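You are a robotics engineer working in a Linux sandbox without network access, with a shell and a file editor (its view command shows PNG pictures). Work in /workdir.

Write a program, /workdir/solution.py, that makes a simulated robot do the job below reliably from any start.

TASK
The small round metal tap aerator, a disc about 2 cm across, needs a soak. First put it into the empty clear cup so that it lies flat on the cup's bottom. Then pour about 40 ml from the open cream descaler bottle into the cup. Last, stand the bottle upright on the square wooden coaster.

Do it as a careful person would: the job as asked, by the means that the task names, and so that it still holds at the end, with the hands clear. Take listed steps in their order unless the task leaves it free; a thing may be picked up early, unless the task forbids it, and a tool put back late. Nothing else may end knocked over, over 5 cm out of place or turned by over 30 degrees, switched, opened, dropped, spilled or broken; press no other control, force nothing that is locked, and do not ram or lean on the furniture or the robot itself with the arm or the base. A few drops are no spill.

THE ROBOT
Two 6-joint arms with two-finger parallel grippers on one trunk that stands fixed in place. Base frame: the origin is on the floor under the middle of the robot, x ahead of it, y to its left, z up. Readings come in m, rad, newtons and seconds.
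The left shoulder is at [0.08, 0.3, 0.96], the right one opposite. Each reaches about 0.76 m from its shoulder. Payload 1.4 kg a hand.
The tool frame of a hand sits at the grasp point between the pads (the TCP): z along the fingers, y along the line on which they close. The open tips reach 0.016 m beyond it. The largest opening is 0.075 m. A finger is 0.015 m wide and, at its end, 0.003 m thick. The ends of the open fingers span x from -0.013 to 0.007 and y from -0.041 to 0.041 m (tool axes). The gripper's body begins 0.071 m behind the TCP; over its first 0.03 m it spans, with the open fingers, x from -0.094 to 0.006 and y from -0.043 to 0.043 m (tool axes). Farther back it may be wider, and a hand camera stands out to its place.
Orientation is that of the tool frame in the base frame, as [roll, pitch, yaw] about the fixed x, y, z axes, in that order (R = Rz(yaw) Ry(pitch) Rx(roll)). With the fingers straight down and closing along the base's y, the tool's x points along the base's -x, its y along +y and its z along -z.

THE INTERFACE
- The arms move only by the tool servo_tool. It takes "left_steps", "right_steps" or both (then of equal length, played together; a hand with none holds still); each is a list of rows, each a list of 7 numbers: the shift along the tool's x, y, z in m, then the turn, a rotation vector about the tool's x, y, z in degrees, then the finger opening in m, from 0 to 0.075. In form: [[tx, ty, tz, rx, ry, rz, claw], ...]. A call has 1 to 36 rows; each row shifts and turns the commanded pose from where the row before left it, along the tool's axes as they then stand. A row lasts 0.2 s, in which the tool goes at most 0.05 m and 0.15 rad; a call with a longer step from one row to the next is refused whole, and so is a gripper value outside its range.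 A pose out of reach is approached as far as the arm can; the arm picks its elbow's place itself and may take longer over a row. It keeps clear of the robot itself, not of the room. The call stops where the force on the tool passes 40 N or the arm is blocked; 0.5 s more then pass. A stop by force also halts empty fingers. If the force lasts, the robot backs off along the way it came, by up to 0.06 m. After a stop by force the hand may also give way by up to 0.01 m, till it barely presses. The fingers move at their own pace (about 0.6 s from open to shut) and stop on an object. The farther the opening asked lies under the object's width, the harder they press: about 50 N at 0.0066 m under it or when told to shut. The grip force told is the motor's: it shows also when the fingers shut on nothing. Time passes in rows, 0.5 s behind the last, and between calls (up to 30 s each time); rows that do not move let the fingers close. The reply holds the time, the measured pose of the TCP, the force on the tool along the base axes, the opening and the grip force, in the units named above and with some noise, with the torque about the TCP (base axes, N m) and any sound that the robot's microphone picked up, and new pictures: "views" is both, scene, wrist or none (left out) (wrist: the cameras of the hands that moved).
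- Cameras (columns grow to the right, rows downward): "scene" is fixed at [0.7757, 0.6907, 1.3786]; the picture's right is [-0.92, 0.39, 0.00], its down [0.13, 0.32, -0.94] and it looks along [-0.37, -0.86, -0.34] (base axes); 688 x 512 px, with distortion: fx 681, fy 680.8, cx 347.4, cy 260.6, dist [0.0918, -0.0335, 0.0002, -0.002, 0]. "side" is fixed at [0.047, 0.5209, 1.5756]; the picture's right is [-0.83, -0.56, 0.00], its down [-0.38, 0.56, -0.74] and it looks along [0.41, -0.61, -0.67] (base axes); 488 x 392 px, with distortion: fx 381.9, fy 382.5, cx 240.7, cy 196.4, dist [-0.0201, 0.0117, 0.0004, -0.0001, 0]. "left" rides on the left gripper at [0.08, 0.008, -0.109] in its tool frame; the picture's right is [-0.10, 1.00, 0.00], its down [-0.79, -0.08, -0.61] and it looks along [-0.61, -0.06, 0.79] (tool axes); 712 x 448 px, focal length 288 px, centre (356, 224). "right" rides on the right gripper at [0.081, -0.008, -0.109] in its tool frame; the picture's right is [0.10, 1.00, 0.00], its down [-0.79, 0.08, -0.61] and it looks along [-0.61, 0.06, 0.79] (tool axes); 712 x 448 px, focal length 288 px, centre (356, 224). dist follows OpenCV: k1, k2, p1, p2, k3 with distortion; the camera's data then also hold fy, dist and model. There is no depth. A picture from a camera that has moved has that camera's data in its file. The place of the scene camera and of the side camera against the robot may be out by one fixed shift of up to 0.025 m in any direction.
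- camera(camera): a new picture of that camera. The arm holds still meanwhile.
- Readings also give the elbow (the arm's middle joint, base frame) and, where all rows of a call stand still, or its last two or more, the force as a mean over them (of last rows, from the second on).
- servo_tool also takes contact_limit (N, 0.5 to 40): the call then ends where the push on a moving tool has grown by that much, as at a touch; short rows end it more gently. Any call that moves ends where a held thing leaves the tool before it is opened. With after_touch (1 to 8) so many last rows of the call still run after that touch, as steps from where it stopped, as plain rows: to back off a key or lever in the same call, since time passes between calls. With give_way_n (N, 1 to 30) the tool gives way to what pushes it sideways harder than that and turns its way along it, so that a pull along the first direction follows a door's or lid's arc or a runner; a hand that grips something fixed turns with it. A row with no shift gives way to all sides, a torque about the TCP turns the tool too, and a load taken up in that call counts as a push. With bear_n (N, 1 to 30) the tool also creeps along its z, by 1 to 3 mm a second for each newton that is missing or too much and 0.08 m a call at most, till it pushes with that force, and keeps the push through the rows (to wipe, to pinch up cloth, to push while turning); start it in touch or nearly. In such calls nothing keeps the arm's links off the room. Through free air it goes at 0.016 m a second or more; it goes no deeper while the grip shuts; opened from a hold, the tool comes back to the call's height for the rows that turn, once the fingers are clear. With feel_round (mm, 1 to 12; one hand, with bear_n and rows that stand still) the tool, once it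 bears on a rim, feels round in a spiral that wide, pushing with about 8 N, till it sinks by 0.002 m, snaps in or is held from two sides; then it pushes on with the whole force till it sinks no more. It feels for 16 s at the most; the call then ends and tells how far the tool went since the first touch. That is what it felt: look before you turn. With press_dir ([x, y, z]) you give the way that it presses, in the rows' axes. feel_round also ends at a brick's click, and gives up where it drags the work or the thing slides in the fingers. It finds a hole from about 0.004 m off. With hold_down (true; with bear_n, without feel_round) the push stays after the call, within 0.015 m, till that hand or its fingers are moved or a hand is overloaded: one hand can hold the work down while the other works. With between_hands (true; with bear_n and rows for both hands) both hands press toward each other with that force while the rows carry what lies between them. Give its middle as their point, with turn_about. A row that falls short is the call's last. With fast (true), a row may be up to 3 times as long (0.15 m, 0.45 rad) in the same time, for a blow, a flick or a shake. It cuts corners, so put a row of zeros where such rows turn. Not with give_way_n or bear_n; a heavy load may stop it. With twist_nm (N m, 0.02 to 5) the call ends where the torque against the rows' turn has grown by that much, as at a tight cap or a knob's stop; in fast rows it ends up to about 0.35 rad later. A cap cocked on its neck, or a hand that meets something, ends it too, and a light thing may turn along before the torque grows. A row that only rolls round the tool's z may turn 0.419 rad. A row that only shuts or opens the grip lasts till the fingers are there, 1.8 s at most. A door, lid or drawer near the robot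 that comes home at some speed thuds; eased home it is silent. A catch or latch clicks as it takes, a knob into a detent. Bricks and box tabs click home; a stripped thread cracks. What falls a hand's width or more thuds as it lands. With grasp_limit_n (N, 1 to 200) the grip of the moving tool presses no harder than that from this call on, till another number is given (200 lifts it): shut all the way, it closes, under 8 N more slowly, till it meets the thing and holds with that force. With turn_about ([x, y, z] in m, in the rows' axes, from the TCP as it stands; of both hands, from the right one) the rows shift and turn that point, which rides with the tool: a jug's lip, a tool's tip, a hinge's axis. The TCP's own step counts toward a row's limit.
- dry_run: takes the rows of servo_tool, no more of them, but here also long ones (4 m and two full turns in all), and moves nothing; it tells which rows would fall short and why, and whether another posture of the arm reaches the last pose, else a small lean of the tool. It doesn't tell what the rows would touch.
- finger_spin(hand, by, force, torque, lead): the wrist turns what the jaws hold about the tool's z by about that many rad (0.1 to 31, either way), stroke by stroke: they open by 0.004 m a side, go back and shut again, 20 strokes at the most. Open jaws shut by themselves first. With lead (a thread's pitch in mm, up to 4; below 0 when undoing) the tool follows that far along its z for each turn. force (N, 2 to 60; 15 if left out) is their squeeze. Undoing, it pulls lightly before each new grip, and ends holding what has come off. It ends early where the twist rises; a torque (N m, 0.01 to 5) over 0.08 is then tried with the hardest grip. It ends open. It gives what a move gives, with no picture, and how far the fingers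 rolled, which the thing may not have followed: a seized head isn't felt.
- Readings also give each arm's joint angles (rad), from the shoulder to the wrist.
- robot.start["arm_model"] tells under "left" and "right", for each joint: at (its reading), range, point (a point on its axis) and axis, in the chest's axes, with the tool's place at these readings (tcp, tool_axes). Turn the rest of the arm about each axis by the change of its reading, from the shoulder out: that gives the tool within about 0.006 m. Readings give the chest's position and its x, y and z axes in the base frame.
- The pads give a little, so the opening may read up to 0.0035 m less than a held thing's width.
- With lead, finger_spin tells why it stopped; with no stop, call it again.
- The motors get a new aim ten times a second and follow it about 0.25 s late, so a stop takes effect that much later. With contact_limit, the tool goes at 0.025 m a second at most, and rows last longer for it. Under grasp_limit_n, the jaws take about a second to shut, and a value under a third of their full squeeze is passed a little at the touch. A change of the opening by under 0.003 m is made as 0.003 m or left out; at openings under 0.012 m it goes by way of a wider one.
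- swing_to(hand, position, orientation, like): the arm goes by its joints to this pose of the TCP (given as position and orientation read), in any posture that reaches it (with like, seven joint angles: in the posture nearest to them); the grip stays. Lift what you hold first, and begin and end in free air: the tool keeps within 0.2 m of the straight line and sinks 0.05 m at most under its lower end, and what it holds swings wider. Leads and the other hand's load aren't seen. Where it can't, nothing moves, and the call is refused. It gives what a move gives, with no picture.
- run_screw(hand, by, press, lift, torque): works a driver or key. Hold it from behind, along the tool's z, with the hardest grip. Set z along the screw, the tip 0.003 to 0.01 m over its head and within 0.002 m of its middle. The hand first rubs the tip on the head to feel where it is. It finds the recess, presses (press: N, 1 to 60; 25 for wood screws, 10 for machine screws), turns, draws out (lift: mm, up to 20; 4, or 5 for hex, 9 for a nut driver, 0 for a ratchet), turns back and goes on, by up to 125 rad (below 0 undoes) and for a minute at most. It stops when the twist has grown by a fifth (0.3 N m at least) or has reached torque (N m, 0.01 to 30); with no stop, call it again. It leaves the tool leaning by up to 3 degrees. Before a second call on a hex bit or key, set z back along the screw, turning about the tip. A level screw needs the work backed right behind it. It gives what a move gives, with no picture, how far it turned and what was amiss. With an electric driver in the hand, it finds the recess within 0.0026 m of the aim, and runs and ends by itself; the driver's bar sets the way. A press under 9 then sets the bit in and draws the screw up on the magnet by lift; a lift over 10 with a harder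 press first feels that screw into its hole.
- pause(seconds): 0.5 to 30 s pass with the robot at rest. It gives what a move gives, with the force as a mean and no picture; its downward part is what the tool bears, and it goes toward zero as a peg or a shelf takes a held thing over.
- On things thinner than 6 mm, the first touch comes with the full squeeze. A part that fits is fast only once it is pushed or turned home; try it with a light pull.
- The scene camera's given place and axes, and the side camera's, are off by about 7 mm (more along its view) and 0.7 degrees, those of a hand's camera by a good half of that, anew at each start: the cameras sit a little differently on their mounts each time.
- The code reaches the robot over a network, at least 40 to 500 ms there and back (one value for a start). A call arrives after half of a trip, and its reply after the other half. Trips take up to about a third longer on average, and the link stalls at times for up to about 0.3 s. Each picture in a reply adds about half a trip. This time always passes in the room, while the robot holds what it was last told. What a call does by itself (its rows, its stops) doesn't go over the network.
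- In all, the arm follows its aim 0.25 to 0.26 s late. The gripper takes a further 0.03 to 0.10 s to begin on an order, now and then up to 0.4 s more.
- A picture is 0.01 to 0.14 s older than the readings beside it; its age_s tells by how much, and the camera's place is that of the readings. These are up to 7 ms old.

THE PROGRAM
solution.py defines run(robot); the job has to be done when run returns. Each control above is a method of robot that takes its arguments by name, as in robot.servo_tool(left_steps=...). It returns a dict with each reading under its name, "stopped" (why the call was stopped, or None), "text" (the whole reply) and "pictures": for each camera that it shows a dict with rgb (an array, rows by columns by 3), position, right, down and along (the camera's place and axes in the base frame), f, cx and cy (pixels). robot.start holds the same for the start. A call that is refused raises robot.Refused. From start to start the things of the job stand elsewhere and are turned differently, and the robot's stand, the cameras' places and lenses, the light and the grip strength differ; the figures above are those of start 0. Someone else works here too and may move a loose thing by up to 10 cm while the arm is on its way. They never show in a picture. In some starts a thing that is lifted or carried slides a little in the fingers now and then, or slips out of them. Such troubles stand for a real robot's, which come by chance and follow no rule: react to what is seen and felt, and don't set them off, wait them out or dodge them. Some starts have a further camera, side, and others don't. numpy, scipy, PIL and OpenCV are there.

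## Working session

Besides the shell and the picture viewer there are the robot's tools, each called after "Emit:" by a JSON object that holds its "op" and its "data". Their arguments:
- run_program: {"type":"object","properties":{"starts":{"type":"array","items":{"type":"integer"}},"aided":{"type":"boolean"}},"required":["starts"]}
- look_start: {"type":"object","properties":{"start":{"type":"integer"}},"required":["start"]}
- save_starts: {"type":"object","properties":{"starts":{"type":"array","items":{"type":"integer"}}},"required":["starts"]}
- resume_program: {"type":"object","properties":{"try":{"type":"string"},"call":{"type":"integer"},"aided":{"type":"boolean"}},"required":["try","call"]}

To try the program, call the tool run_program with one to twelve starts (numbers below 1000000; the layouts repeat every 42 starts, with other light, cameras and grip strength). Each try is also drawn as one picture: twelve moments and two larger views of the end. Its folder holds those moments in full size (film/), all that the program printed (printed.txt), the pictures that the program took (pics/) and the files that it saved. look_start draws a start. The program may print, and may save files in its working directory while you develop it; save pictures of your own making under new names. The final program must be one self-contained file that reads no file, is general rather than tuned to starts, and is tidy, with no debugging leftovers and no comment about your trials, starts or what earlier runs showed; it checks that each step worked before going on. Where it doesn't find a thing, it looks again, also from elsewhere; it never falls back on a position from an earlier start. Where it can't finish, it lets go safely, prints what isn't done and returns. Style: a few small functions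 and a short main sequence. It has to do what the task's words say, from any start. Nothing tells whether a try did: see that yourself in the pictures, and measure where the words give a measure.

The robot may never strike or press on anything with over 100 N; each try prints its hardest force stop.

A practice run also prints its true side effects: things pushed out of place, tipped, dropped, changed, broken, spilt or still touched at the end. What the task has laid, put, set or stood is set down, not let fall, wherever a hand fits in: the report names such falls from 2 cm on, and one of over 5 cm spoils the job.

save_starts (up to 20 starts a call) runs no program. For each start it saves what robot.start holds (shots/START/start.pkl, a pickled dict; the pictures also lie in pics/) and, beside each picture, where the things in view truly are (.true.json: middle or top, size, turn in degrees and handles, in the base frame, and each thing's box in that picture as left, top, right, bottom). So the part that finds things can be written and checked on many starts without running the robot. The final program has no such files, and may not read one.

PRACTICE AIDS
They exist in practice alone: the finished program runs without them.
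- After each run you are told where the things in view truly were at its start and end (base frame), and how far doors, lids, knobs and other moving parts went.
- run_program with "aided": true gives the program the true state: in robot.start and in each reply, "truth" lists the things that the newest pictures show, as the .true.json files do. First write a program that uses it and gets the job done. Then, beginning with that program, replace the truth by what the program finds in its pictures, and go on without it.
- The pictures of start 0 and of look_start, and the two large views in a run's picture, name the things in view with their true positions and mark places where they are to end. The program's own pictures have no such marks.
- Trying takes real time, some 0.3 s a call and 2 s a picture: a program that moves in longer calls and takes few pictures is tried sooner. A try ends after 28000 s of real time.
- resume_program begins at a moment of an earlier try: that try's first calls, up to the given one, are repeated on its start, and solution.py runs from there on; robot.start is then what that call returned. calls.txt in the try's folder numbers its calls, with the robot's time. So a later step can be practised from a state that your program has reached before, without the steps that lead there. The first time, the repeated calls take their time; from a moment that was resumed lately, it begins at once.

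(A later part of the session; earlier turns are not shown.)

```bash
cd /workdir && ls && ls runs/012_start1 && cat runs/012_start1/out.txt | cut -c1-220 | head -150
```

```text
__pycache__
arm1.py
build.sh
core.py
exp1.py
exp2.py
exp3.py
exp4.py
exp5.py
exp6.py
exp7.py
final.py
kin.py
lib.py
lib0.py
model.py
mont.py
pics
runs
shots
solution.py
src
start0
summ.py
t1.py
t10.py
t11.py
t2.py
t3.py
t4.py
t5.py
t6.py
t7.py
t8.py
t9.py
view
vis0.py
calls.txt
film
film.png
log.pkl
out.txt
pics
printed.txt
solution.py
  6  12.2 camera_offset (0 calls) (array([-1.4,  2.8,  6.7]), np.float32(2.62))
 10  17.2 camera_offset (0 calls) (array([ 3.9, -1.6,  2.5]), np.float32(1.29))
 12  17.2 prepare (0 calls) risk 0.33 side -1 take [ 0.642 -0.062  0.919] 7/47 put [ 0.525 -0.151  0.966] 17/48
 13  21.3 set_fingers (1 calls) right 0.045 -> 0.0449
 14  25.3 travel (1 calls) right to [ 0.591 -0.068  0.966] 7/47 err [-0.7 -0.8  9.8]
 15  25.3 fit#1 aerator 3.54 moved [1.  9.6 0.7] lean [-0.3 -3. ] vs truth [1.  9.6 6.7] tilt 0
 20  31.4 settle (5 calls) right err [1.1 0.5 3.9] bias [ 0.9  0.  -0.4]
 21  31.4 fit#2 aerator 3.26 moved [ 0.1 -2.7 -0.9] lean [-1.3 -3.3] vs truth [1.2 6.9 5.7] tilt 0
 24  35.5 settle (3 calls) right err [ 0.8 -0.3  1. ] bias [ 0.3 -1.5 -1. ]
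 31  44.2 touch_down (10 calls) right err [ 0.2 -0.3 -2.4] bias [-0.1 -0.4 -7.6]
 32  44.2 fit#3 aerator 3.21 moved [ 1.1 -2.9 -0.6] lean [-1.7 -2.6] vs truth [2.2 4.  5.1] tilt 0
 33  48.3 set_fingers (1 calls) right 0.000 -> 0.0209
 35  51.2 settle (2 calls) right err [-1.5 -0.8 -7.6] bias [-1.7 -1.2  4.8]
 35  51.2 take (23 calls) aerator grip [ 7.6  0.  16.5]
 36  55.4 travel (1 calls) right to [ 0.495 -0.16   1.002] 17/48 err [-0.3  1.5  2.5]
 37  55.4 fit#4 cup 2.05 moved [ 8.3  9.5 -0.7] lean [-1.  -2.9] vs truth [8.3 9.5 5.3] tilt 0
 39  58.6 settle (2 calls) right err [-0.8 -0.8  0.2] bias [3.3 2.3 1.9]
 40  58.6 fit#5 cup 1.70 moved [-2.   2.3 -0.2] lean [-1.9 -2.2] vs truth [ 6.4 11.8  5.2] tilt 0
 42  62.0 settle (2 calls) right err [-0.   0.2 -3.5] bias [ 0.3  1.1 -4.1]
 43  64.0 set_fingers (1 calls) right 0.029 -> 0.0290
 45  66.7 fit#6 aerator 2.52 moved [-1.7  5.2  2.1] lean [-0.5 -1.9] vs truth [ 1.7 10.   7.3] tilt 0
 46  70.3 travel (1 calls) right to [ 0.331 -0.244  1.158] 23/33 err [-2.5  0.   5.6]
 47  72.5 set_fingers (1 calls) right 0.075 -> 0.0751
 47  72.5 prepare (0 calls) risk 0.23 side -1 take [ 0.739 -0.172  0.972] 18/70 put [ 0.505 -0.313  0.984] -1/70
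 48  74.4 set_fingers (1 calls) right 0.075 -> 0.0751
 49  78.4 travel (1 calls) right to [ 0.677 -0.193  0.996] 18/70 err [-3.1 -1.5  6.5]
 50  78.4 fit#7 bottle 1.96 moved [14.  16.  14.2] lean [ 3.9 -2.9] vs truth [14.  16.  20.2] tilt 0
 53  82.9 settle (3 calls) right err [ 0.5 -1.1  0.7] bias [-0.9  2.8 -9.1]
 54  82.9 fit#8 bottle 2.02 moved [-0.5 -7.4 -1.7] lean [-0.2  0. ] vs truth [13.6  8.6 18.5] tilt 0
 55  85.1 settle (1 calls) right err [-0.3  1.2 -1.5] bias [-0.9  2.8 -9.1]
 56  87.6 set_fingers (1 calls) right 0.000 -> 0.0571
 60  92.3 settle (4 calls) right err [-0.2 -0.  -6.9] bias [3.2 2.4 9.1]
 60  92.3 take (13 calls) bottle grip [63.9  0.  25.6]
 61  92.3 fit#9 bottle 2.64 moved [-9.   0.8 18.1] lean [ 3.5 -0.2] vs truth [ 2.3  5.2 37.7] tilt 3
 61  92.3 check_grip (1 calls) grip [50.2  3.6 11.1] [ -1.  -18.7]
 61  92.3 plan_watched_pour (0 calls) 0.09 yaw 71 swing 59 watch 0.11 [ 0.547 -0.005  0.996] -42/48
 62  99.0 travel (1 calls) right to [ 0.602 -0.202  0.997] 71/71 err [1.7 1.9 0.9]
 64 102.3 settle (1 calls) right err [0.9 4.  0.5] bias [3.2 2.4 9.1]
 65 102.3 fit#10 bottle 2.97 moved [-1.1 -3.2 -0.4] lean [-17.   21.4] vs truth [  8.2 -10.2  46.3] tilt 27
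 65 102.3 check_grip (1 calls) grip [52.3  4.   8.5] [ -1.1 -17.8]
 66 102.3 fit#11 cup 2.26 moved [ -6.4 -14.2   6.4] lean [-1.6  0.4] vs truth [-1.  -5.3 12.4] tilt 0
 70 109.1 settle (3 calls) right err [ 0.5 -0.8  2.2] bias [ 7.8  0.9 25.5]
 71 111.4 set_fingers (1 calls) left 0.000 -> 0.0000
 72 115.3 travel (1 calls) left to [ 0.547 -0.005  0.996] -42/48 err [-0.9  1.9  9.7]
 74 118.1 fit#12 cup 2.62 moved [  1.  -14.4  11.9] lean [-4.   2.2] vs truth [ -0.  -19.7  17.9] tilt 0
 76 120.0 level#13 -4.0 mm 0.0 ml 52 [0.596, -0.228, 0.981]
 78 121.8 level#14 -4.0 mm 0.0 ml 54 [0.596, -0.23, 0.984]
 80 123.6 level#15 -4.0 mm 0.0 ml 56 [0.596, -0.23, 0.983]
 82 125.4 level#16 -4.0 mm 0.0 ml 58 [0.597, -0.231, 0.984]
 84 127.2 level#17 -4.0 mm 0.0 ml 60 [0.598, -0.232, 0.984]
 86 128.8 level#18 -4.0 mm 0.0 ml 61 [0.597, -0.231, 0.986]
 88 130.4 level#19 -4.0 mm 0.0 ml 62 [0.597, -0.231, 0.987]
 90 132.0 level#20 -4.0 mm 0.0 ml 63 [0.598, -0.23, 0.987]
 92 133.6 level#21 -4.0 mm 0.0 ml 64 [0.598, -0.231, 0.99]
 94 135.2 level#22 -4.0 mm 0.0 ml 65 [0.598, -0.232, 0.99]
 96 136.8 level#23 -4.0 mm 0.0 ml 65 [0.597, -0.232, 0.99]
 98 138.3 level#24 -4.0 mm 0.0 ml 67 [0.597, -0.232, 0.991]
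100 140.0 level#25 -4.0 mm 0.0 ml 67 [0.598, -0.232, 0.993]
102 141.6 level#26 -4.0 mm 0.0 ml 69 [0.597, -0.232, 0.993]
104 143.2 level#27 -4.0 mm 0.0 ml 69 [0.598, -0.233, 0.994]
106 144.8 level#28 -4.0 mm 0.0 ml 71 [0.599, -0.231, 0.997]
108 146.4 level#29 -4.0 mm 0.0 ml 72 [0.598, -0.232, 0.999]
110 148.0 level#30 -4.0 mm 0.0 ml 72 [0.597, -0.232, 0.999]
112 149.6 level#31 -4.0 mm 0.0 ml 73 [0.597, -0.232, 1.0]
114 151.1 level#32 -4.0 mm 0.0 ml 74 [0.598, -0.232, 1.001]
116 152.8 level#33 -4.0 mm 0.0 ml 76 [0.598, -0.233, 1.002]
118 154.4 level#34 -4.0 mm 0.0 ml 76 [0.598, -0.232, 1.004]
120 156.0 level#35 -4.0 mm 0.0 ml 77 [0.598, -0.231, 1.006]
122 157.6 level#36 -4.0 mm 0.0 ml 78 [0.598, -0.231, 1.007]
124 159.2 level#37 -4.0 mm 0.0 ml 79 [0.598, -0.231, 1.009]
126 160.8 level#38 -4.0 mm 0.0 ml 80 [0.598, -0.23, 1.011]
128 162.4 level#39 -4.0 mm 0.0 ml 81 [0.598, -0.231, 1.012]
130 164.0 level#40 -4.0 mm 0.0 ml 82 [0.598, -0.23, 1.013]
132 165.6 level#41 -4.0 mm 0.0 ml 83 [0.597, -0.229, 1.016]
134 167.2 level#42 -4.0 mm 0.0 ml 84 [0.597, -0.23, 1.018]
136 168.8 level#43 -4.0 mm 0.0 ml 86 [0.597, -0.23, 1.02]
138 170.4 level#44 -4.0 mm 0.0 ml 87 [0.597, -0.229, 1.022]
140 172.0 level#45 -4.0 mm 0.0 ml 88 [0.597, -0.229, 1.025]
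142 173.6 level#46 22.5 mm 35.2 ml 89 [0.597, -0.228, 1.027]
144 177.6 level#47 25.0 mm 40.3 ml 52 [0.59, -0.223, 0.992]
145 182.1 travel (1 calls) left to [0.331 0.244 1.158] -23/33 err [ 2.8 -0.8  3.2]
146 184.3 set_fingers (1 calls) left 0.075 -> 0.0751
148 194.9 travel (1 calls) right to [ 0.517 -0.316  1.004] -1/72 err [-0.7  1.4  7.4]
149 194.9 fit#48 bottle 2.71 moved [-18.   -6.3   3.3] lean [ 2.4 -0.1] vs truth [-14.9  -2.8  37.1] tilt 1
149 194.9 check_grip (1 calls) grip [55.5 -2.7 -9.4] [ -1.1 -17.8]
155 202.1 settle (5 calls) right err [ 6.8 -0.3 16.8] bias [ -9.    2.4 -33.7]
172 223.9 TEXT stopped in row 2 (right hand): the arm was blocked; the commanded pose is now the measured one
172 223.9 Traceback (most recent call last):
  File "solution.py", line 889, in run
    try: _run(Spy(robot))
         ~~~~^^^^^^^^^^^^
  File "solution.py", line 816, in run
    stand_bottle_on_coaster(job)
    ~~~~~~~~~~~~~~~~~~~~~~~^^^^^
  File "solution.py", line 806, in stand_bottle_on_coaster
    set_down(job, arm, top, on_coaster=True)
    ~~~~~~~~^^^^^^^^^^^^^^^^^^^^^^^^^^^^^^^^
  File "solution.py", line 701, in set_down
    arm.touch_down(plan_setting(job.places, arm.side, name, arm.grip, foot, *without).put)
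    ~~~~~~~~~~~~~~^^^^^^^^^^^^^^^^^^^^^^^^^^^^^^^^^^^^^^^^^^^^^^^^^^^^^^^^^^^^^^^^^^^^^^^^
  File "solution.py", line 865, in g
    n=STATE['n'];r=f(*a,**k);say(name,'(%d calls)'%(STATE['n']-n),fmt(r,*a,**k));return r
                   ~^^^^^^^^
  File "solution.py", line 577, in touch_down
    self.follow([goal], still=1)
    ~~~~~~~~~~~^^^^^^^^^^^^^^^^^
  File "solution.py", line 539, in follow
    raise Setback(f"the {self.name} hand stopped: {reply['stopped'] or 'out of reach'}")
<run_path>.Setback: the right hand stopped: stopped in row 2 (right hand): the arm was blocked; the commanded pose is now the measured one
```

```bash
cd /workdir/src && cat a_geo.py b_plan.py
```

```text
"""Put the aerator into the cup, pour 40 ml of descaler over it and stand the bottle on the coaster."""
from collections import namedtuple
from itertools import product

import cv2
import numpy as np
from scipy import ndimage
from scipy.optimize import least_squares
from scipy.spatial.transform import Rotation

rad = np.radians
UP = np.array([0, 0, 1.0])
BENCH = 0.9
OPEN = 0.075
CUP_FLOOR = 0.004
DOSE = 40


class Setback(Exception):
    """A step did not work as planned."""


# ---------------------------------------------------------------- geometry

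def turn(vector):
    vector = np.array(vector, float)
    return Rotation.from_rotvec(vector.reshape(-1, 3)).as_matrix().reshape(vector.shape[:-1] + (3, 3))


def about(axis, angle):
    return turn(np.asarray(angle)[..., None] * np.asarray(axis))


def rotation_vector(R):
    return Rotation.from_matrix(R).as_rotvec()


def pose(p, R):
    T = np.zeros(np.broadcast_shapes(np.shape(p)[:-1], R.shape[:-2]) + (4, 4))
    T[..., :3, :3], T[..., :3, 3], T[..., 3, 3] = R, p, 1
    return T


def moved(T, shift):
    return pose(T[..., :3, 3] + shift, T[..., :3, :3])


def carried(T, points):
    return points @ np.swapaxes(T[..., :3, :3], -1, -2) + T[..., None, :3, 3]


def heading(yaw):
    return np.stack([np.cos(yaw), np.sin(yaw), 0 * yaw], -1)


def aim(yaw, tilt):
    """Tool axes with the fingers tilted from straight down toward the given heading."""
    return about(UP, yaw) @ about([0, 1, 0], np.pi - np.asarray(tilt))


def between(A, B, count):
    """Evenly spaced poses after A, up to B."""
    part = np.arange(1, count + 1)[:, None] / count
    swing = rotation_vector(A[:3, :3].T @ B[:3, :3])
    return pose(A[:3, 3] + part * (B - A)[:3, 3], A[:3, :3] @ turn(part * swing))


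def shoulder(side):
    return np.array([0.06, 0.3 * side, 0.96])


def bearing(side, p):
    return np.arctan2(*(p - shoulder(side))[1::-1])


# ---------------------------------------------------------------- the arm's reach and bulk

UPPER_ARM, FOREARM = 0.264, 0.2522
JOINT_LOW = np.array([-2.5, -1.5, -1.0, -1.536, -1.536, -2.06])
JOINT_HIGH = np.array([2.5, 2.05, 3.05, 1.536, 1.536, 2.06])
# Balls (x, y, z, radius) in tool axes; a finger's y counts from its pad.
FINGER = np.array([[-3, 1, 8, 8], [-8, 2, -12, 11], [-6, 8, -38, 13], [-32, 6, -38, 14],
                   [-70, 8, -58, 17], [-15, 12, -60, 17]]) / 1000
HAND = np.array([[80, 0, -109, 18], [45, 0, -120, 12], [-15, 25, -85, 24], [-15, -25, -85, 24],
                 [-73, 25, -85, 24], [-73, -25, -85, 24], [-44, 0, -130, 40], [-44, 0, -180, 45],
                 [-85, 0, -170, 40]]) / 1000


def posture(T, side):
    """Joint angles for tool poses, the span from shoulder to wrist, and points along the arm."""
    R = T[..., :3, :3]
    centre = T[..., :3, 3] - R @ [0.044, 0, 0.1663] - shoulder(side)
    yaw = np.arctan2(centre[..., 1], centre[..., 0])
    M = about(UP, -yaw) @ R
    pitch = np.arctan2(M[..., 0, 2], M[..., 2, 2]) % (2 * np.pi)
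    out = np.hypot(centre[..., 0], centre[..., 1]) - 0.02 - 0.074 * np.sin(pitch)
    up = centre[..., 2] - 0.074 * np.cos(pitch)
    span = np.hypot(out, up)
    bend = np.arccos(np.clip((span ** 2 - UPPER_ARM ** 2 - FOREARM ** 2) / (2 * UPPER_ARM * FOREARM), -1, 1))
    lean = np.arctan2(out, up) - np.arctan2(FOREARM * np.sin(bend), UPPER_ARM + FOREARM * np.cos(bend))
    joints = np.stack([yaw, lean, bend + 0.24, pitch - lean - bend - 0.24, np.arcsin(M[..., 1, 2].clip(-1, 1)),
                       np.arctan2(M[..., 1, 0], M[..., 1, 1])], -1)
    part = np.linspace(0, 1, 5)
    radial = 0.02 + np.multiply.outer(UPPER_ARM * np.sin(lean), 1 - part) + np.multiply.outer(out, part)
    height = np.multiply.outer(UPPER_ARM * np.cos(lean), 1 - part) + np.multiply.outer(up, part)
    return joints, span, shoulder(side) + radial[..., None] * heading(yaw)[..., None, :] + height[..., None] * UP


def bulk(T, side, opening, load=()):
    """Centres and radii of balls that stand for the hand (its camera first), its load and the forearm."""
    finger = FINGER + [0, opening / 2, 0, 0]
    balls = np.vstack([HAND, finger, finger * [1, -1, 1, 1], np.reshape(load, (-1, 4))])
    return np.concatenate([carried(T, balls[:, :3]), posture(T, side)[2]], -2), np.r_[balls[:, 3], [0.042] * 5]


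def gap(centres, radii, posts):
    """The least room between balls and upright posts (x, y, radius, bottom, top); height counts double."""
    x, y, z = np.moveaxis(centres[..., None, :], -1, 0)
    aside = np.hypot(x - posts[:, 0], y - posts[:, 1]) - posts[:, 2] - radii[:, None]
    above = 2 * (np.maximum(z - posts[:, 4], posts[:, 3] - z) - radii[:, None])
    return np.maximum(aside, above).min((-1, -2))


def risk(T, side, posts, opening=OPEN, load=()):
    """How near tool poses come to a collision or to the arm's limits: 0 is at ease, from 1 on it can't be done."""
    joints, span, _ = posture(T, side)
    centres, radii = bulk(T, side, opening, load)
    return np.max([1 - gap(centres, radii, posts) / 0.035,
                   1 - (centres[..., 0, 2] - BENCH - 0.014) / 0.02,
                   1 - np.minimum(joints - JOINT_LOW, JOINT_HIGH - joints).min(-1) / 0.15,
                   (span - 0.48) / 0.036, 0 * span], 0)


# ---------------------------------------------------------------- planning

# The room that each thing takes, as posts (radius, bottom, top) over its foot.
ROOM = {'aerator': [(0.011, 0, 0.012)], 'cup': [(0.03, 0, 0.06)], 'bottle': [(0.03, 0, 0.105), (0.019, 0, 0.13)],
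        'coaster': [(0.055, 0, 0.012)], 'pad': [(0.045, 0, 0.012), (0.028, 0, 0.055)], 'cap': [(0.021, 0, 0.02)],
        'sprayer': [(0.062, 0, 0.17), (0.035, 0, 0.26), (0.11, 0.19, 0.21)]}
# Ways to hold a thing: tilts of the fingers, the TCP's height over the foot and its distance short of the axis.
Hold = namedtuple('Hold', 'tilts height short opening squeeze width')
PINCH = Hold(np.arange(20, 56, 2.5), 0.019, 0.007, 0.045, 20, 0.0205)
OVER_CUP = Hold(np.arange(20, 73, 4), 0.066, 0.005, 0.03, 20, 0.0205)
NECK = Hold(np.arange(60, 97, 4), 0.122, 0.006, 0.065, 40, 0.037)
BODY = Hold(np.arange(62, 79, 4), np.array([0.07, 0.07, 0.072, 0.078, 0.085]), 0.004, OPEN, 40, 0.0585)
RELAY = {'aerator': PINCH, 'bottle': NECK}
YAWS = rad(np.arange(-60, 61, 7.5))
Plan = namedtuple('Plan', 'risk side take put')
Pour = namedtuple('Pour', 'risk yaw swing poses')


def obstacles(places, *without):
    trunk = [0, 0, 0.1, 0, 1.0]
    return np.array([trunk] + [[*p[:2], r, p[2] + low, p[2] + high] for name, p in places.items()
                               if name not in without for r, low, high in ROOM[name]])


def as_posts(centres, radii):
    z = centres[..., 2]
    return np.stack([centres[..., 0], centres[..., 1], radii + 0 * z, z - radii, z + radii], -1).reshape(-1, 5)


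def backed_off(T, distance=0.07):
    return moved(T, -distance * T[..., :3, 2])


def load_balls(name, grip):
    radius, heights = {'aerator': (0.011, [0.006]), 'bottle': (0.03, [0.025, 0.06, 0.1])}[name]
    return [[*(grip @ [0, 0, z, 1])[:3], radius] for z in heights]


def target_in(cup, side):
    """The point of the cup to aim at: its middle, or a little nearer where the arm is at full stretch."""
    distance = np.hypot(*(cup - shoulder(side))[:2])
    return cup - np.interp(distance, [0.67, 0.71], [0, 0.008]) * heading(bearing(side, cup))


def holds(side, foot, hold, posts):
    """For each tilt, the best tool pose to hold a thing that stands at foot, and the risk of going there."""
    yaws = bearing(side, foot) + YAWS
    T = pose(foot + np.reshape(hold.height, (-1, 1, 1)) * UP - hold.short * heading(yaws),
             aim(yaws, rad(hold.tilts)[:, None]))
    way = np.stack([backed_off(T, distance) for distance in (0, 0.035, 0.07)])
    risks = risk(way, side, posts, hold.opening).max(0) + 0.1 * YAWS ** 2
    return T[np.arange(len(T)), risks.argmin(1)], risks.min(1)


def pour_poses(cup, grip, yaw, swing, tips):
    """Tool poses that tip the bottle, held at grip in tool axes, toward yaw + swing with its lip over the cup."""
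    way = heading(yaw + swing)
    tipped = about(np.cross(UP, way), rad(tips))
    height = np.interp(tips, [0, 30, 55, 65, 75, 85], [0.17, 0.14, 0.106, 0.098, 0.092, 0.09])
    lip = cup + height[..., None] * UP - np.interp(tips, [0, 30, 55], [0.075, 0.045, 0.012])[..., None] * way
    foot = lip - (tipped @ (0.017 * way + 0.13 * UP)[..., None])[..., 0]
    return pose(foot, tipped @ about(UP, yaw)) @ np.linalg.inv(grip)


def grip_on(thing, T):
    """The pose of a round thing in the axes of the tool at T, spun so that its x points away from the hand."""
    grip = np.linalg.inv(T) @ thing
    return grip @ pose(0 * UP, about(UP, np.arctan2(grip[2, 1], grip[2, 0])))


def pours(places, side, grip):
    """Ways to tip the held bottle, best first; the more it tips forward, the farther the stream is from the fingers."""
    cup = target_in(places['cup'], side)
    yaw, swing = np.array(list(product(bearing(side, cup) + YAWS, rad([-70, -60, -50, 50, 60, 70])))).T
    T = pour_poses(cup, grip, yaw, swing, np.array([0, 30, 55, 75, 95.0])[:, None])
    risks = risk(T, side, obstacles(places, 'cup', 'bottle', 'aerator'), 0.06, load_balls('bottle', grip)).max(0)
    risks += 0.4 * (abs(swing) - rad(50)) + 0.02 * abs(yaw - bearing(side, cup))
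    return [Pour(risks[i], yaw[i], swing[i], T[2:, i]) for i in risks.argsort()]


def plan_carry(places, name, hold, goal, *without):
    """The best hand and poses to take a thing and stand it at goal."""
    plans = []
    for side in (1, -1):
        take, taking = holds(side, places[name], hold, obstacles(places, name))
        put, putting = holds(side, goal, hold, obstacles(places, name, *without))
        risks = np.maximum(taking, putting)
        best = (risks + 0.002 * hold.tilts).argmin()
        plans.append(Plan(risks[best], side, take[best], put[best]))
    return min(plans, key=lambda plan: plan.risk)


def plan_setting(places, side, name, grip, goal, *without):
    """The best pose to stand a held thing at goal."""
    T = pose(goal, about(UP, bearing(side, goal) + YAWS)) @ np.linalg.inv(grip)
    way = np.stack([T, moved(T, 0.03 * UP), backed_off(T)])
    risks = risk(way, side, obstacles(places, name, *without)).max(0) + 0.1 * YAWS ** 2
    return Plan(risks.min(), side, None, T[risks.argmin()])


def plan_insertion(places):
    """The best hand and poses to take the aerator and let it go, nearly level, in the cup."""
    plans = []
    for side in (1, -1):
        take, taking = holds(side, places['aerator'], PINCH, obstacles(places, 'aerator'))
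        put, putting = holds(side, target_in(places['cup'], side), OVER_CUP, obstacles(places, 'aerator', 'cup'))
        slant = ((PINCH.tilts[:, None] - OVER_CUP.tilts) / 22) ** 2
        risks = (taking[:, None] ** 3 + putting ** 3 + slant ** 1.5) ** (1 / 3)
        i, j = np.unravel_index((risks + 0.01 * abs(PINCH.tilts - 30)[:, None]).argmin(), risks.shape)
        plans.append(Plan(risks[i, j], side, take[i], put[j]))
    return min(plans, key=lambda plan: plan.risk)


def plan_pouring(places):
    """The best hand and pose to take the bottle for the pour, and if it can, to stand it on the coaster."""
    plans = []
    for side in (1, -1):
        take, taking = holds(side, places['bottle'], BODY, obstacles(places, 'bottle'))
        put, putting = holds(side, places['coaster'] + 0.012 * UP, BODY, obstacles(places, 'bottle', 'coaster'))
        for i in np.flatnonzero(taking < 1.2):
            pouring = pours(places, side, grip_on(pose(places['bottle'], np.eye(3)), take[i]))[0].risk
            total = (taking[i] ** 3 + pouring ** 3 + min(putting[i], 0.7) ** 3 + 0.05 * abs(i - 1.5) ** 2) ** (1 / 3)
            plans.append(Plan(total, side, take[i], put[i]))
    return min(plans, key=lambda plan: plan.risk, default=Plan(3, 0, None, None))


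def plan_standing(places):
    return plan_carry(places, 'bottle', NECK, places['coaster'] + 0.012 * UP, 'coaster')


def free_spots(places, name):
    """Places on the bare bench among the known things, well clear of each."""
    hull = cv2.convexHull(np.float32([p[:2] for p in places.values()]))
    spots = np.array([[x, y, BENCH] for x, y in product(np.arange(0.36, 0.8, 0.03), np.arange(-0.36, 0.36, 0.03))
                      if cv2.pointPolygonTest(hull, (x, y), True) > 0])
    return spots[gap(spots[:, None], np.array([ROOM[name][0][0]]), obstacles(places, name)) > 0.03]


def plan_relay(places, stages):
    """The aerator's or bottle's move to a free spot that most eases the stages, or None if none is worth it."""
    def trouble(layout):
        return sum(min(stage(layout).risk, 3) ** 3 for stage in stages)

    best, least = None, trouble(places) - 0.4
    for name in set(RELAY) & set(places):
        carries = [(plan_carry(places, name, RELAY[name], spot), spot) for spot in free_spots(places, name)[::2]]
        for plan, spot in carries:
            cost = plan.risk ** 3 / 2 + np.linalg.norm(spot - places[name]) / 2
            if plan.risk < 1.05 and cost < least:
                cost += trouble({**places, name: spot})
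                if cost < least:
                    best, least = (name, spot, plan), cost
    return best


def plan_watch(places, side, other):
    """A pose, clear of the other arm, from which this hand's camera sees the cup past its own shut fingers."""
    cup = places['cup']
    way, aside, distance = np.array(list(product(bearing(side, cup) + np.arange(-1.2, 1.3, 0.15), [-0.45, 0.45],
                                                 [0.2, 0.24, 0.28, 0.33, 0.4]))).T
    eye = cup - distance[:, None] * heading(way) + (0.03 + 0.33 * distance[:, None]) * UP
    R = aim(way + aside, rad(48))
    T = pose(eye - R @ HAND[0, :3], R)
    part = np.linspace(0.2, 0.85, 8)
    sight = eye[:, None] + part[:, None] * (cup + 0.025 * UP - eye)[:, None]
    risks = np.max([risk(T, side, obstacles(places, 'bottle'), 0), 1.5 - gap(*bulk(T, side, 0), other) / 0.06,
                    1 - gap(sight, 0.02 * part, np.vstack([other, obstacles(places, 'cup', 'bottle')])) / 0.02], 0)
    risks = risks ** 2 + 2.5 * (distance - 0.2)
    return Plan(risks.min(), side, None, T[risks.argmin()])


def plan_watched_pour(places, side, grip):
    """The pour and the other hand's place to watch it from that go best together."""
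    pairs = [(pour, plan_watch(places, -side, as_posts(*bulk(pour.poses, side, 0.06, load_balls('bottle', grip)))))
             for pour in pours(places, side, grip)[:30]]
    return min(pairs, key=lambda pair: pair[0].risk ** 2 + pair[0].risk / 3 + pair[1].risk)


def plan_way(start, goal, side, posts, opening, load):
    """Poses to pass from start to goal: each end is raised and drawn back as far as is best."""
    def detours(T):
        back = -heading(bearing(side, T[:3, 3]))
        return [moved(T, up * UP + far * back) for up, far in product([0, 0.04, 0.09, 0.15], [0, 0.06, 0.14])]

    def cost(A, B):
        risks = risk(between(A, B, 12), side, posts, opening, load)
        return (risks ** 4).mean() + risks.max() ** 4 + np.linalg.norm((B - A)[:3, 3])

    outs = [(cost(start, A), A) for A in detours(start)]
    ins = [(cost(goal, B), B) for B in detours(goal)]
    _, A, B = min(((a + b + cost(A, B), A, B) for (a, A), (b, B) in product(outs, ins)), key=lambda way: way[0])
    return [A, B, goal]
```

```bash
cd /workdir/src && cat c_vis.py d_arm.py e_find.py
```

```text
# ---------------------------------------------------------------- seeing

# Round things by their profile (radius, height).
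PROFILES = {'aerator': [(0.011, 0), (0.011, 0.012)], 'cup': [(0.024, 0), (0.0292, 0.06)],
            'bottle': [(0.026, 0), (0.03, 0.006), (0.03, 0.09), (0.018, 0.115), (0.018, 0.13)]}
# The outline of a finger as its hand's camera sees it, in tool axes, with y counted from the pad.
FINGER_EDGE = np.array([[-43.5, 0, -40], [-3.5, 0, 15], [6.5, 1, 15.5], [6.5, 6.8, -11], [6.5, 21.5, -50]]) / 1000


class View:
    """A picture together with its camera."""

    def __init__(self, picture):
        self.axes = np.array([picture[key] for key in ('right', 'down', 'along')])
        self.eye = np.array(picture['position'])
        self.focal = np.array([picture['f'], picture.get('fy', picture['f'])])
        self.centre = np.array([picture['cx'], picture['cy']]) - 0.5
        self.lens = picture.get('dist', np.zeros(4))[:4]
        self.light = np.log(picture['rgb'].astype(np.float32) + 20)
        self.free = np.ones(self.light.shape[:2], np.float32)
        self.cache = {}

    def project(self, points):
        local = (points - self.eye) @ self.axes.T
        x, y = np.moveaxis(local[..., :2] / local[..., 2:].clip(1e-3), -1, 0)
        if np.any(self.lens):
            k1, k2, p1, p2 = self.lens
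            r = np.minimum(x * x + y * y, 1)
            k = 1 + k1 * r + k2 * r * r
            x, y = x * k + 2 * p1 * x * y + p2 * (r + 2 * x * x), y * k + p1 * (r + 2 * y * y) + 2 * p2 * x * y
        return (np.stack([x, y], -1) * self.focal + self.centre).clip(-9000, 9000).astype(np.float32)

    def hide(self, pixels):
        """Leave out the part of the picture that these pixels span."""
        hull = cv2.convexHull(pixels.astype(np.int32))
        cv2.fillPoly(self.free, [hull], 0)
        cv2.polylines(self.free, [hull], True, 0, 5)

    def slopes(self, blur):
        """The gradients of brightness and of greyness, which tells most things from the orange wood."""
        if blur not in self.cache:
            tones = np.dstack([self.light.mean(2), 2 * (self.light[..., 2] - self.light[..., 0])])
            self.cache[blur] = np.dstack([ndimage.gaussian_filter(tones, (blur, blur, 0), order) * blur * 40
                                          for order in ((0, 1, 0), (1, 0, 0))])
        return self.cache[blur]

    def edges(self, pixels, blur):
        """For each piece of some polylines: the gradients across and along it, and whether it is in sight."""
        step, middle = np.diff(pixels, axis=1), (pixels[:, 1:] + pixels[:, :-1]) / 2
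        length = np.linalg.norm(step, axis=-1, keepdims=True)
        x, y = np.split(step / (length + 1e-6), 2, -1)
        dx, dy = np.split(sample(self.slopes(blur), middle), 2, -1)
        return dx * y - dy * x, dx * x + dy * y, sample(self.free, middle) * np.minimum(length[..., 0], 1)


def sample(image, pixels):
    return np.concatenate([cv2.remap(image, part, None, cv2.INTER_LINEAR)
                           for part in np.array_split(pixels, len(pixels) // 30000 + 1)])


def subdivide(line, pieces):
    line = np.asarray(line)
    along = np.r_[0, np.linalg.norm(np.diff(line, axis=0), axis=1).cumsum()]
    return np.stack([np.interp(np.linspace(0, along[-1], pieces + 1), along, values) for values in line.T], -1)


def outline(name, eye):
    """A thing's outline in its own axes, seen from eye, and after it the near half of its top's edge."""
    if name == 'coaster':
        square = subdivide(0.045 * np.array([[1, 1, 0], [-1, 1, 0], [-1, -1, 0], [1, -1, 0], [1, 1, 0]]), 48)
        return np.broadcast_to(square + 0.012 * UP, (len(eye), 49, 3))
    profile = np.array(PROFILES[name])
    r, z = subdivide(profile, int(np.clip(profile[-1, 1] * 200, 4, 20))).T
    far = np.hypot(eye[:, :1], eye[:, 1:2])
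    edge = np.arccos(np.clip((r + np.gradient(r, z) * (eye[:, 2:] - z)) / far, -1, 1))
    arc = np.linspace(-1, 1, 13)[1:]
    angle = np.hstack([-edge[:, ::-1], edge[:, :1] * arc, edge[:, 1:], np.pi + (np.pi - edge[:, -1:]) * arc,
                       edge[:, -1:] * arc])
    r, z = (np.r_[v[::-1], [v[0]] * 12, v[1:], [v[-1]] * 24] for v in (r, z))
    return r[:, None] * heading(angle + np.arctan2(eye[:, 1:2], eye[:, :1])) + z[:, None] * UP


def drawn(view, name, T):
    """The pixels of a thing's outline for each of these poses."""
    eye = ((view.eye - T[:, None, :3, 3]) @ T[:, :3, :3])[:, 0]
    return view.project(carried(T, outline(name, eye)))


def strength(across, along, seen):
    """How well edges in the picture follow some polylines."""
    each = np.log1p((across ** 2).sum(-1)) - np.log1p((along ** 2).sum(-1))
    return (each * seen).sum(1) / (seen.sum(1) + 0.15 * seen.shape[1])


def climb(score, start, steps, rounds=7):
    """Search on ever finer grids about start, along the given steps, for the best score."""
    grid = np.array(list(product(*[[0, -1, 1] if len(steps) > 3 else [0, -1, 1, -2, 2]] * len(steps)))) @ steps
    for scale in 0.7 ** np.arange(rounds):
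        tries = start + scale * grid
        scores = score(tries)
        start = tries[scores.argmax()]
    return start, scores.max()


def camera_offset(shots):
    """How far a hand's camera sits from where it is said to, in its own axes, by the look of the open fingers."""
    def score(offsets, blur):
        total = 0
        for (view, T), flip in product(shots, (1, -1)):
            edge = carried(T, (subdivide(FINGER_EDGE, 60) + [0, OPEN / 2, 0]) * [1, flip, 1])
            total += strength(*view.edges(view.project(edge - (offsets @ view.axes)[:, None]), blur))
        return total / len(shots) / 2

    grid = np.array(list(product(*[np.arange(-0.011, 0.012, 0.001)] * 2, np.arange(-0.012, 0.013, 0.002))))
    return climb(lambda offsets: score(offsets, 1), grid[score(grid, 2).argmax()], 0.0005 * np.eye(3))


def likeness(view, name, T, blur):
    return strength(*view.edges(drawn(view, name, T), blur))


def fit(view, name, guess, reach=0.035):
    """The pose near guess at which a close view shows the thing, and how clearly it does."""
    radius, height = ROOM[name][0][0], ROOM[name][-1][2]
    middle = guess[:3, 3] + height / 2 * guess[:3, 2]

    def poses(changes):
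        R = turn(changes[..., 3:]) @ guess[:3, :3]
        return pose(middle + changes[..., :3] - height / 2 * R[..., 2], R)

    def score(changes, blur=1):
        return likeness(view, name, poses(changes), blur) - 4 * ((changes[:, 3:] @ guess[:3, :2]) ** 2).sum(1)

    ray = middle - view.eye
    distance, across = np.linalg.norm(ray), np.cross(ray, guess[:3, 2])
    axes = np.array([v / np.linalg.norm(v) for v in (across, np.cross(across, ray), ray)])
    steps = np.array([3, 3, 1.5 * distance / radius]) * distance / view.focal[0]
    tries = np.array(list(product(*[np.arange(-(reach // step) - 1, reach // step + 2) * step for step in steps]))) @ axes
    tries = np.pad(tries[abs(tries[:, 2]) < 0.025], ((0, 0), (0, 3)))
    steps = np.pad(steps[:, None] * axes / 3, ((0, 0), (0, 3)))
    best = max((climb(score, start, steps, 4) for start in tries[score(tries, 2).argsort()[-6:]]), key=lambda b: b[1])
    change, clearness = climb(score, best[0], np.vstack([steps, np.pad(0.04 * guess[:3, :2].T, ((0, 0), (3, 0)))]), 9)
    return poses(change), clearness


class Gauge:
    """Reads the liquid's level in the cup from a camera at rest: the surface is greener than the cup was."""
    HEIGHTS = np.arange(-0.004, 0.05, 0.0005)

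    def __init__(self, view, cup):
        eye = (view.eye - cup[:3, 3]) @ cup[:3, :3]
        far_side = heading(np.arctan2(eye[1], eye[0]) + np.pi + np.linspace(-1.1, 1.1, 41))
        self.points = carried(cup, inner_radius(self.HEIGHTS)[:, None, None] * far_side + self.HEIGHTS[:, None, None] * UP)
        self.before = self.greenness(view)

    def greenness(self, view):
        return sample(cv2.GaussianBlur(view.light[..., 1] - view.light[..., 0], (0, 0), 0.8), view.project(self.points))

    def level(self, view):
        change = self.greenness(view) - self.before
        change = np.median(change - np.median(change[-16:]), 1)
        return self.HEIGHTS[((abs(change) / 0.014).clip(0, 2) - 1).cumsum().argmax()]


def inner_radius(height):
    return 0.0235 + height / 12


def millilitres(level):
    return max(level - CUP_FLOOR, 0) * np.pi * inner_radius((level + CUP_FLOOR) / 2) ** 2 * 1e6


# ---------------------------------------------------------------- one arm

DROOP = 0.006  # the hands hang about this much lower than they are read


class Arm:
    """Moves a hand by poses, and looks through its camera."""

    def __init__(self, robot, side):
        self.robot, self.side, self.name = robot, side, 'left' if side > 0 else 'right'
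        self.read(robot.start)
        self.command, self.bias, self.opening = self.pose, np.zeros(3), OPEN
        self.camera_offset = np.zeros(3)
        self.holding = self.grip = None

    def read(self, reply):
        self.pose = pose(reply[self.name + '_position'],
                         Rotation.from_euler('xyz', reply[self.name + '_orientation']).as_matrix())
        self.width = reply[self.name + '_gripper_width']

    def within_reach(self, T):
        return moved(T, -1.1 * max(posture(T, self.side)[1] - 0.5152, 0) * heading(bearing(self.side, T[:3, 3])))

    def follow(self, poses, step=0.03, swing=0.12, still=0, **options):
        """Send the hand through these poses in straight lines."""
        rows = []
        for goal in (self.within_reach(moved(T, self.bias)) for T in poses):
            change = np.linalg.inv(self.command) @ goal
            count = max(np.linalg.norm(change[:3, 3]) / step, np.linalg.norm(rotation_vector(change[:3, :3])) / swing)
            for T in between(self.command, goal, int(count) + 1):
                change, self.command = np.linalg.inv(self.command) @ T, T
                rows.append([*change[:3, 3].tolist(), *np.degrees(rotation_vector(change[:3, :3])).tolist(), self.opening])
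        rows += [[0] * 6 + [self.opening]] * still
        for first in range(0, len(rows), 36):
            reply = self.robot.servo_tool(**{self.name + '_steps': rows[first:first + 36]}, **options)
            self.read(reply)
            if reply['stopped'] or 'out of reach' in reply['text']:
                missed, self.command = np.linalg.norm((self.command - self.pose)[:3, 3]), moved(self.pose, self.bias)
                if reply['stopped'] or missed > 0.03:
                    raise Setback(f"the {self.name} hand stopped: {reply['stopped'] or 'out of reach'}")
        if self.holding and self.width < 0.012:
            raise Setback(f'the {self.holding} slipped out')

    def settle(self, T, tolerance=0.0025, step=0.02):
        """Go to a pose, and make up for the soft joints until it is read there."""
        self.follow([T], step)
        for _ in range(4):
            error = (T - self.pose)[:3, 3]
            if np.linalg.norm(error * [1, 1, 0.7]) < tolerance:
                break
            self.bias = (self.bias + 0.8 * error).clip(-0.035, 0.035)
            self.follow([T])

    def travel(self, goal, posts):
        """Go to a pose by a way that keeps clear of the posts."""
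        load = load_balls(self.holding, self.grip) if self.holding else []
        if self.holding != 'bottle':
            self.bias = DROOP * UP
        self.follow(plan_way(self.pose, goal, self.side, posts, self.width, load), *((0.015, 0.06) if load else ()))

    def swing_to(self, T):
        self.read(self.robot.swing_to(hand=self.name, position=T[:3, 3].tolist(),
                                      orientation=Rotation.from_matrix(T[:3, :3]).as_euler('xyz').tolist()))
        self.command, self.bias = T, np.zeros(3)

    def set_fingers(self, opening, **options):
        self.opening = opening
        self.follow([], still=5, **options)

    def touch_down(self, T):
        """Sink from above the pose T until the hand or its load rests on something."""
        self.settle(moved(T, 0.012 * UP))
        goal, stalled = moved(T, 0.012 * UP), 0
        while stalled < 3:
            height, goal = self.pose[2, 3], moved(goal, -0.003 * UP)
            if goal[2, 3] < T[2, 3] - 0.04 or height < T[2, 3] - 0.02:
                raise Setback('nothing to stand on')
            self.follow([goal], still=1)
            stalled = stalled + 1 if height - self.pose[2, 3] < 0.0008 and height < T[2, 3] + 0.008 + (T - goal)[2, 3] / 3 else 0
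            self.bias[:2] += 0.5 * (T - self.pose)[:2, 3] * (stalled == 0)
        self.bias[2] -= (self.pose - goal)[2, 3]

    def look(self, past_load=False):
        """A picture from the hand's camera, with the fingers left out, and the bottle too if asked."""
        view = View(self.robot.camera(camera=self.name)['pictures'][self.name])
        view.eye = view.eye + self.camera_offset @ view.axes
        finger = np.vstack([FINGER_EDGE, [[0.0065, 0.025, -0.07], [-0.09, 0, -0.06]]]) + [0, self.width / 2, 0]
        for corners in (finger, finger * [1, -1, 1], list(product([0.008, -0.09], [-0.05, 0.05], [-0.062, -0.1]))):
            view.hide(view.project(carried(self.pose, np.array(corners))))
        if past_load and self.holding:
            view.hide(drawn(view, self.holding, (self.pose @ self.grip)[None])[0])
        return view


CLEAR = {'aerator': 0.5, 'cup': 0.5, 'bottle': 0.5, 'coaster': 0.5}
```

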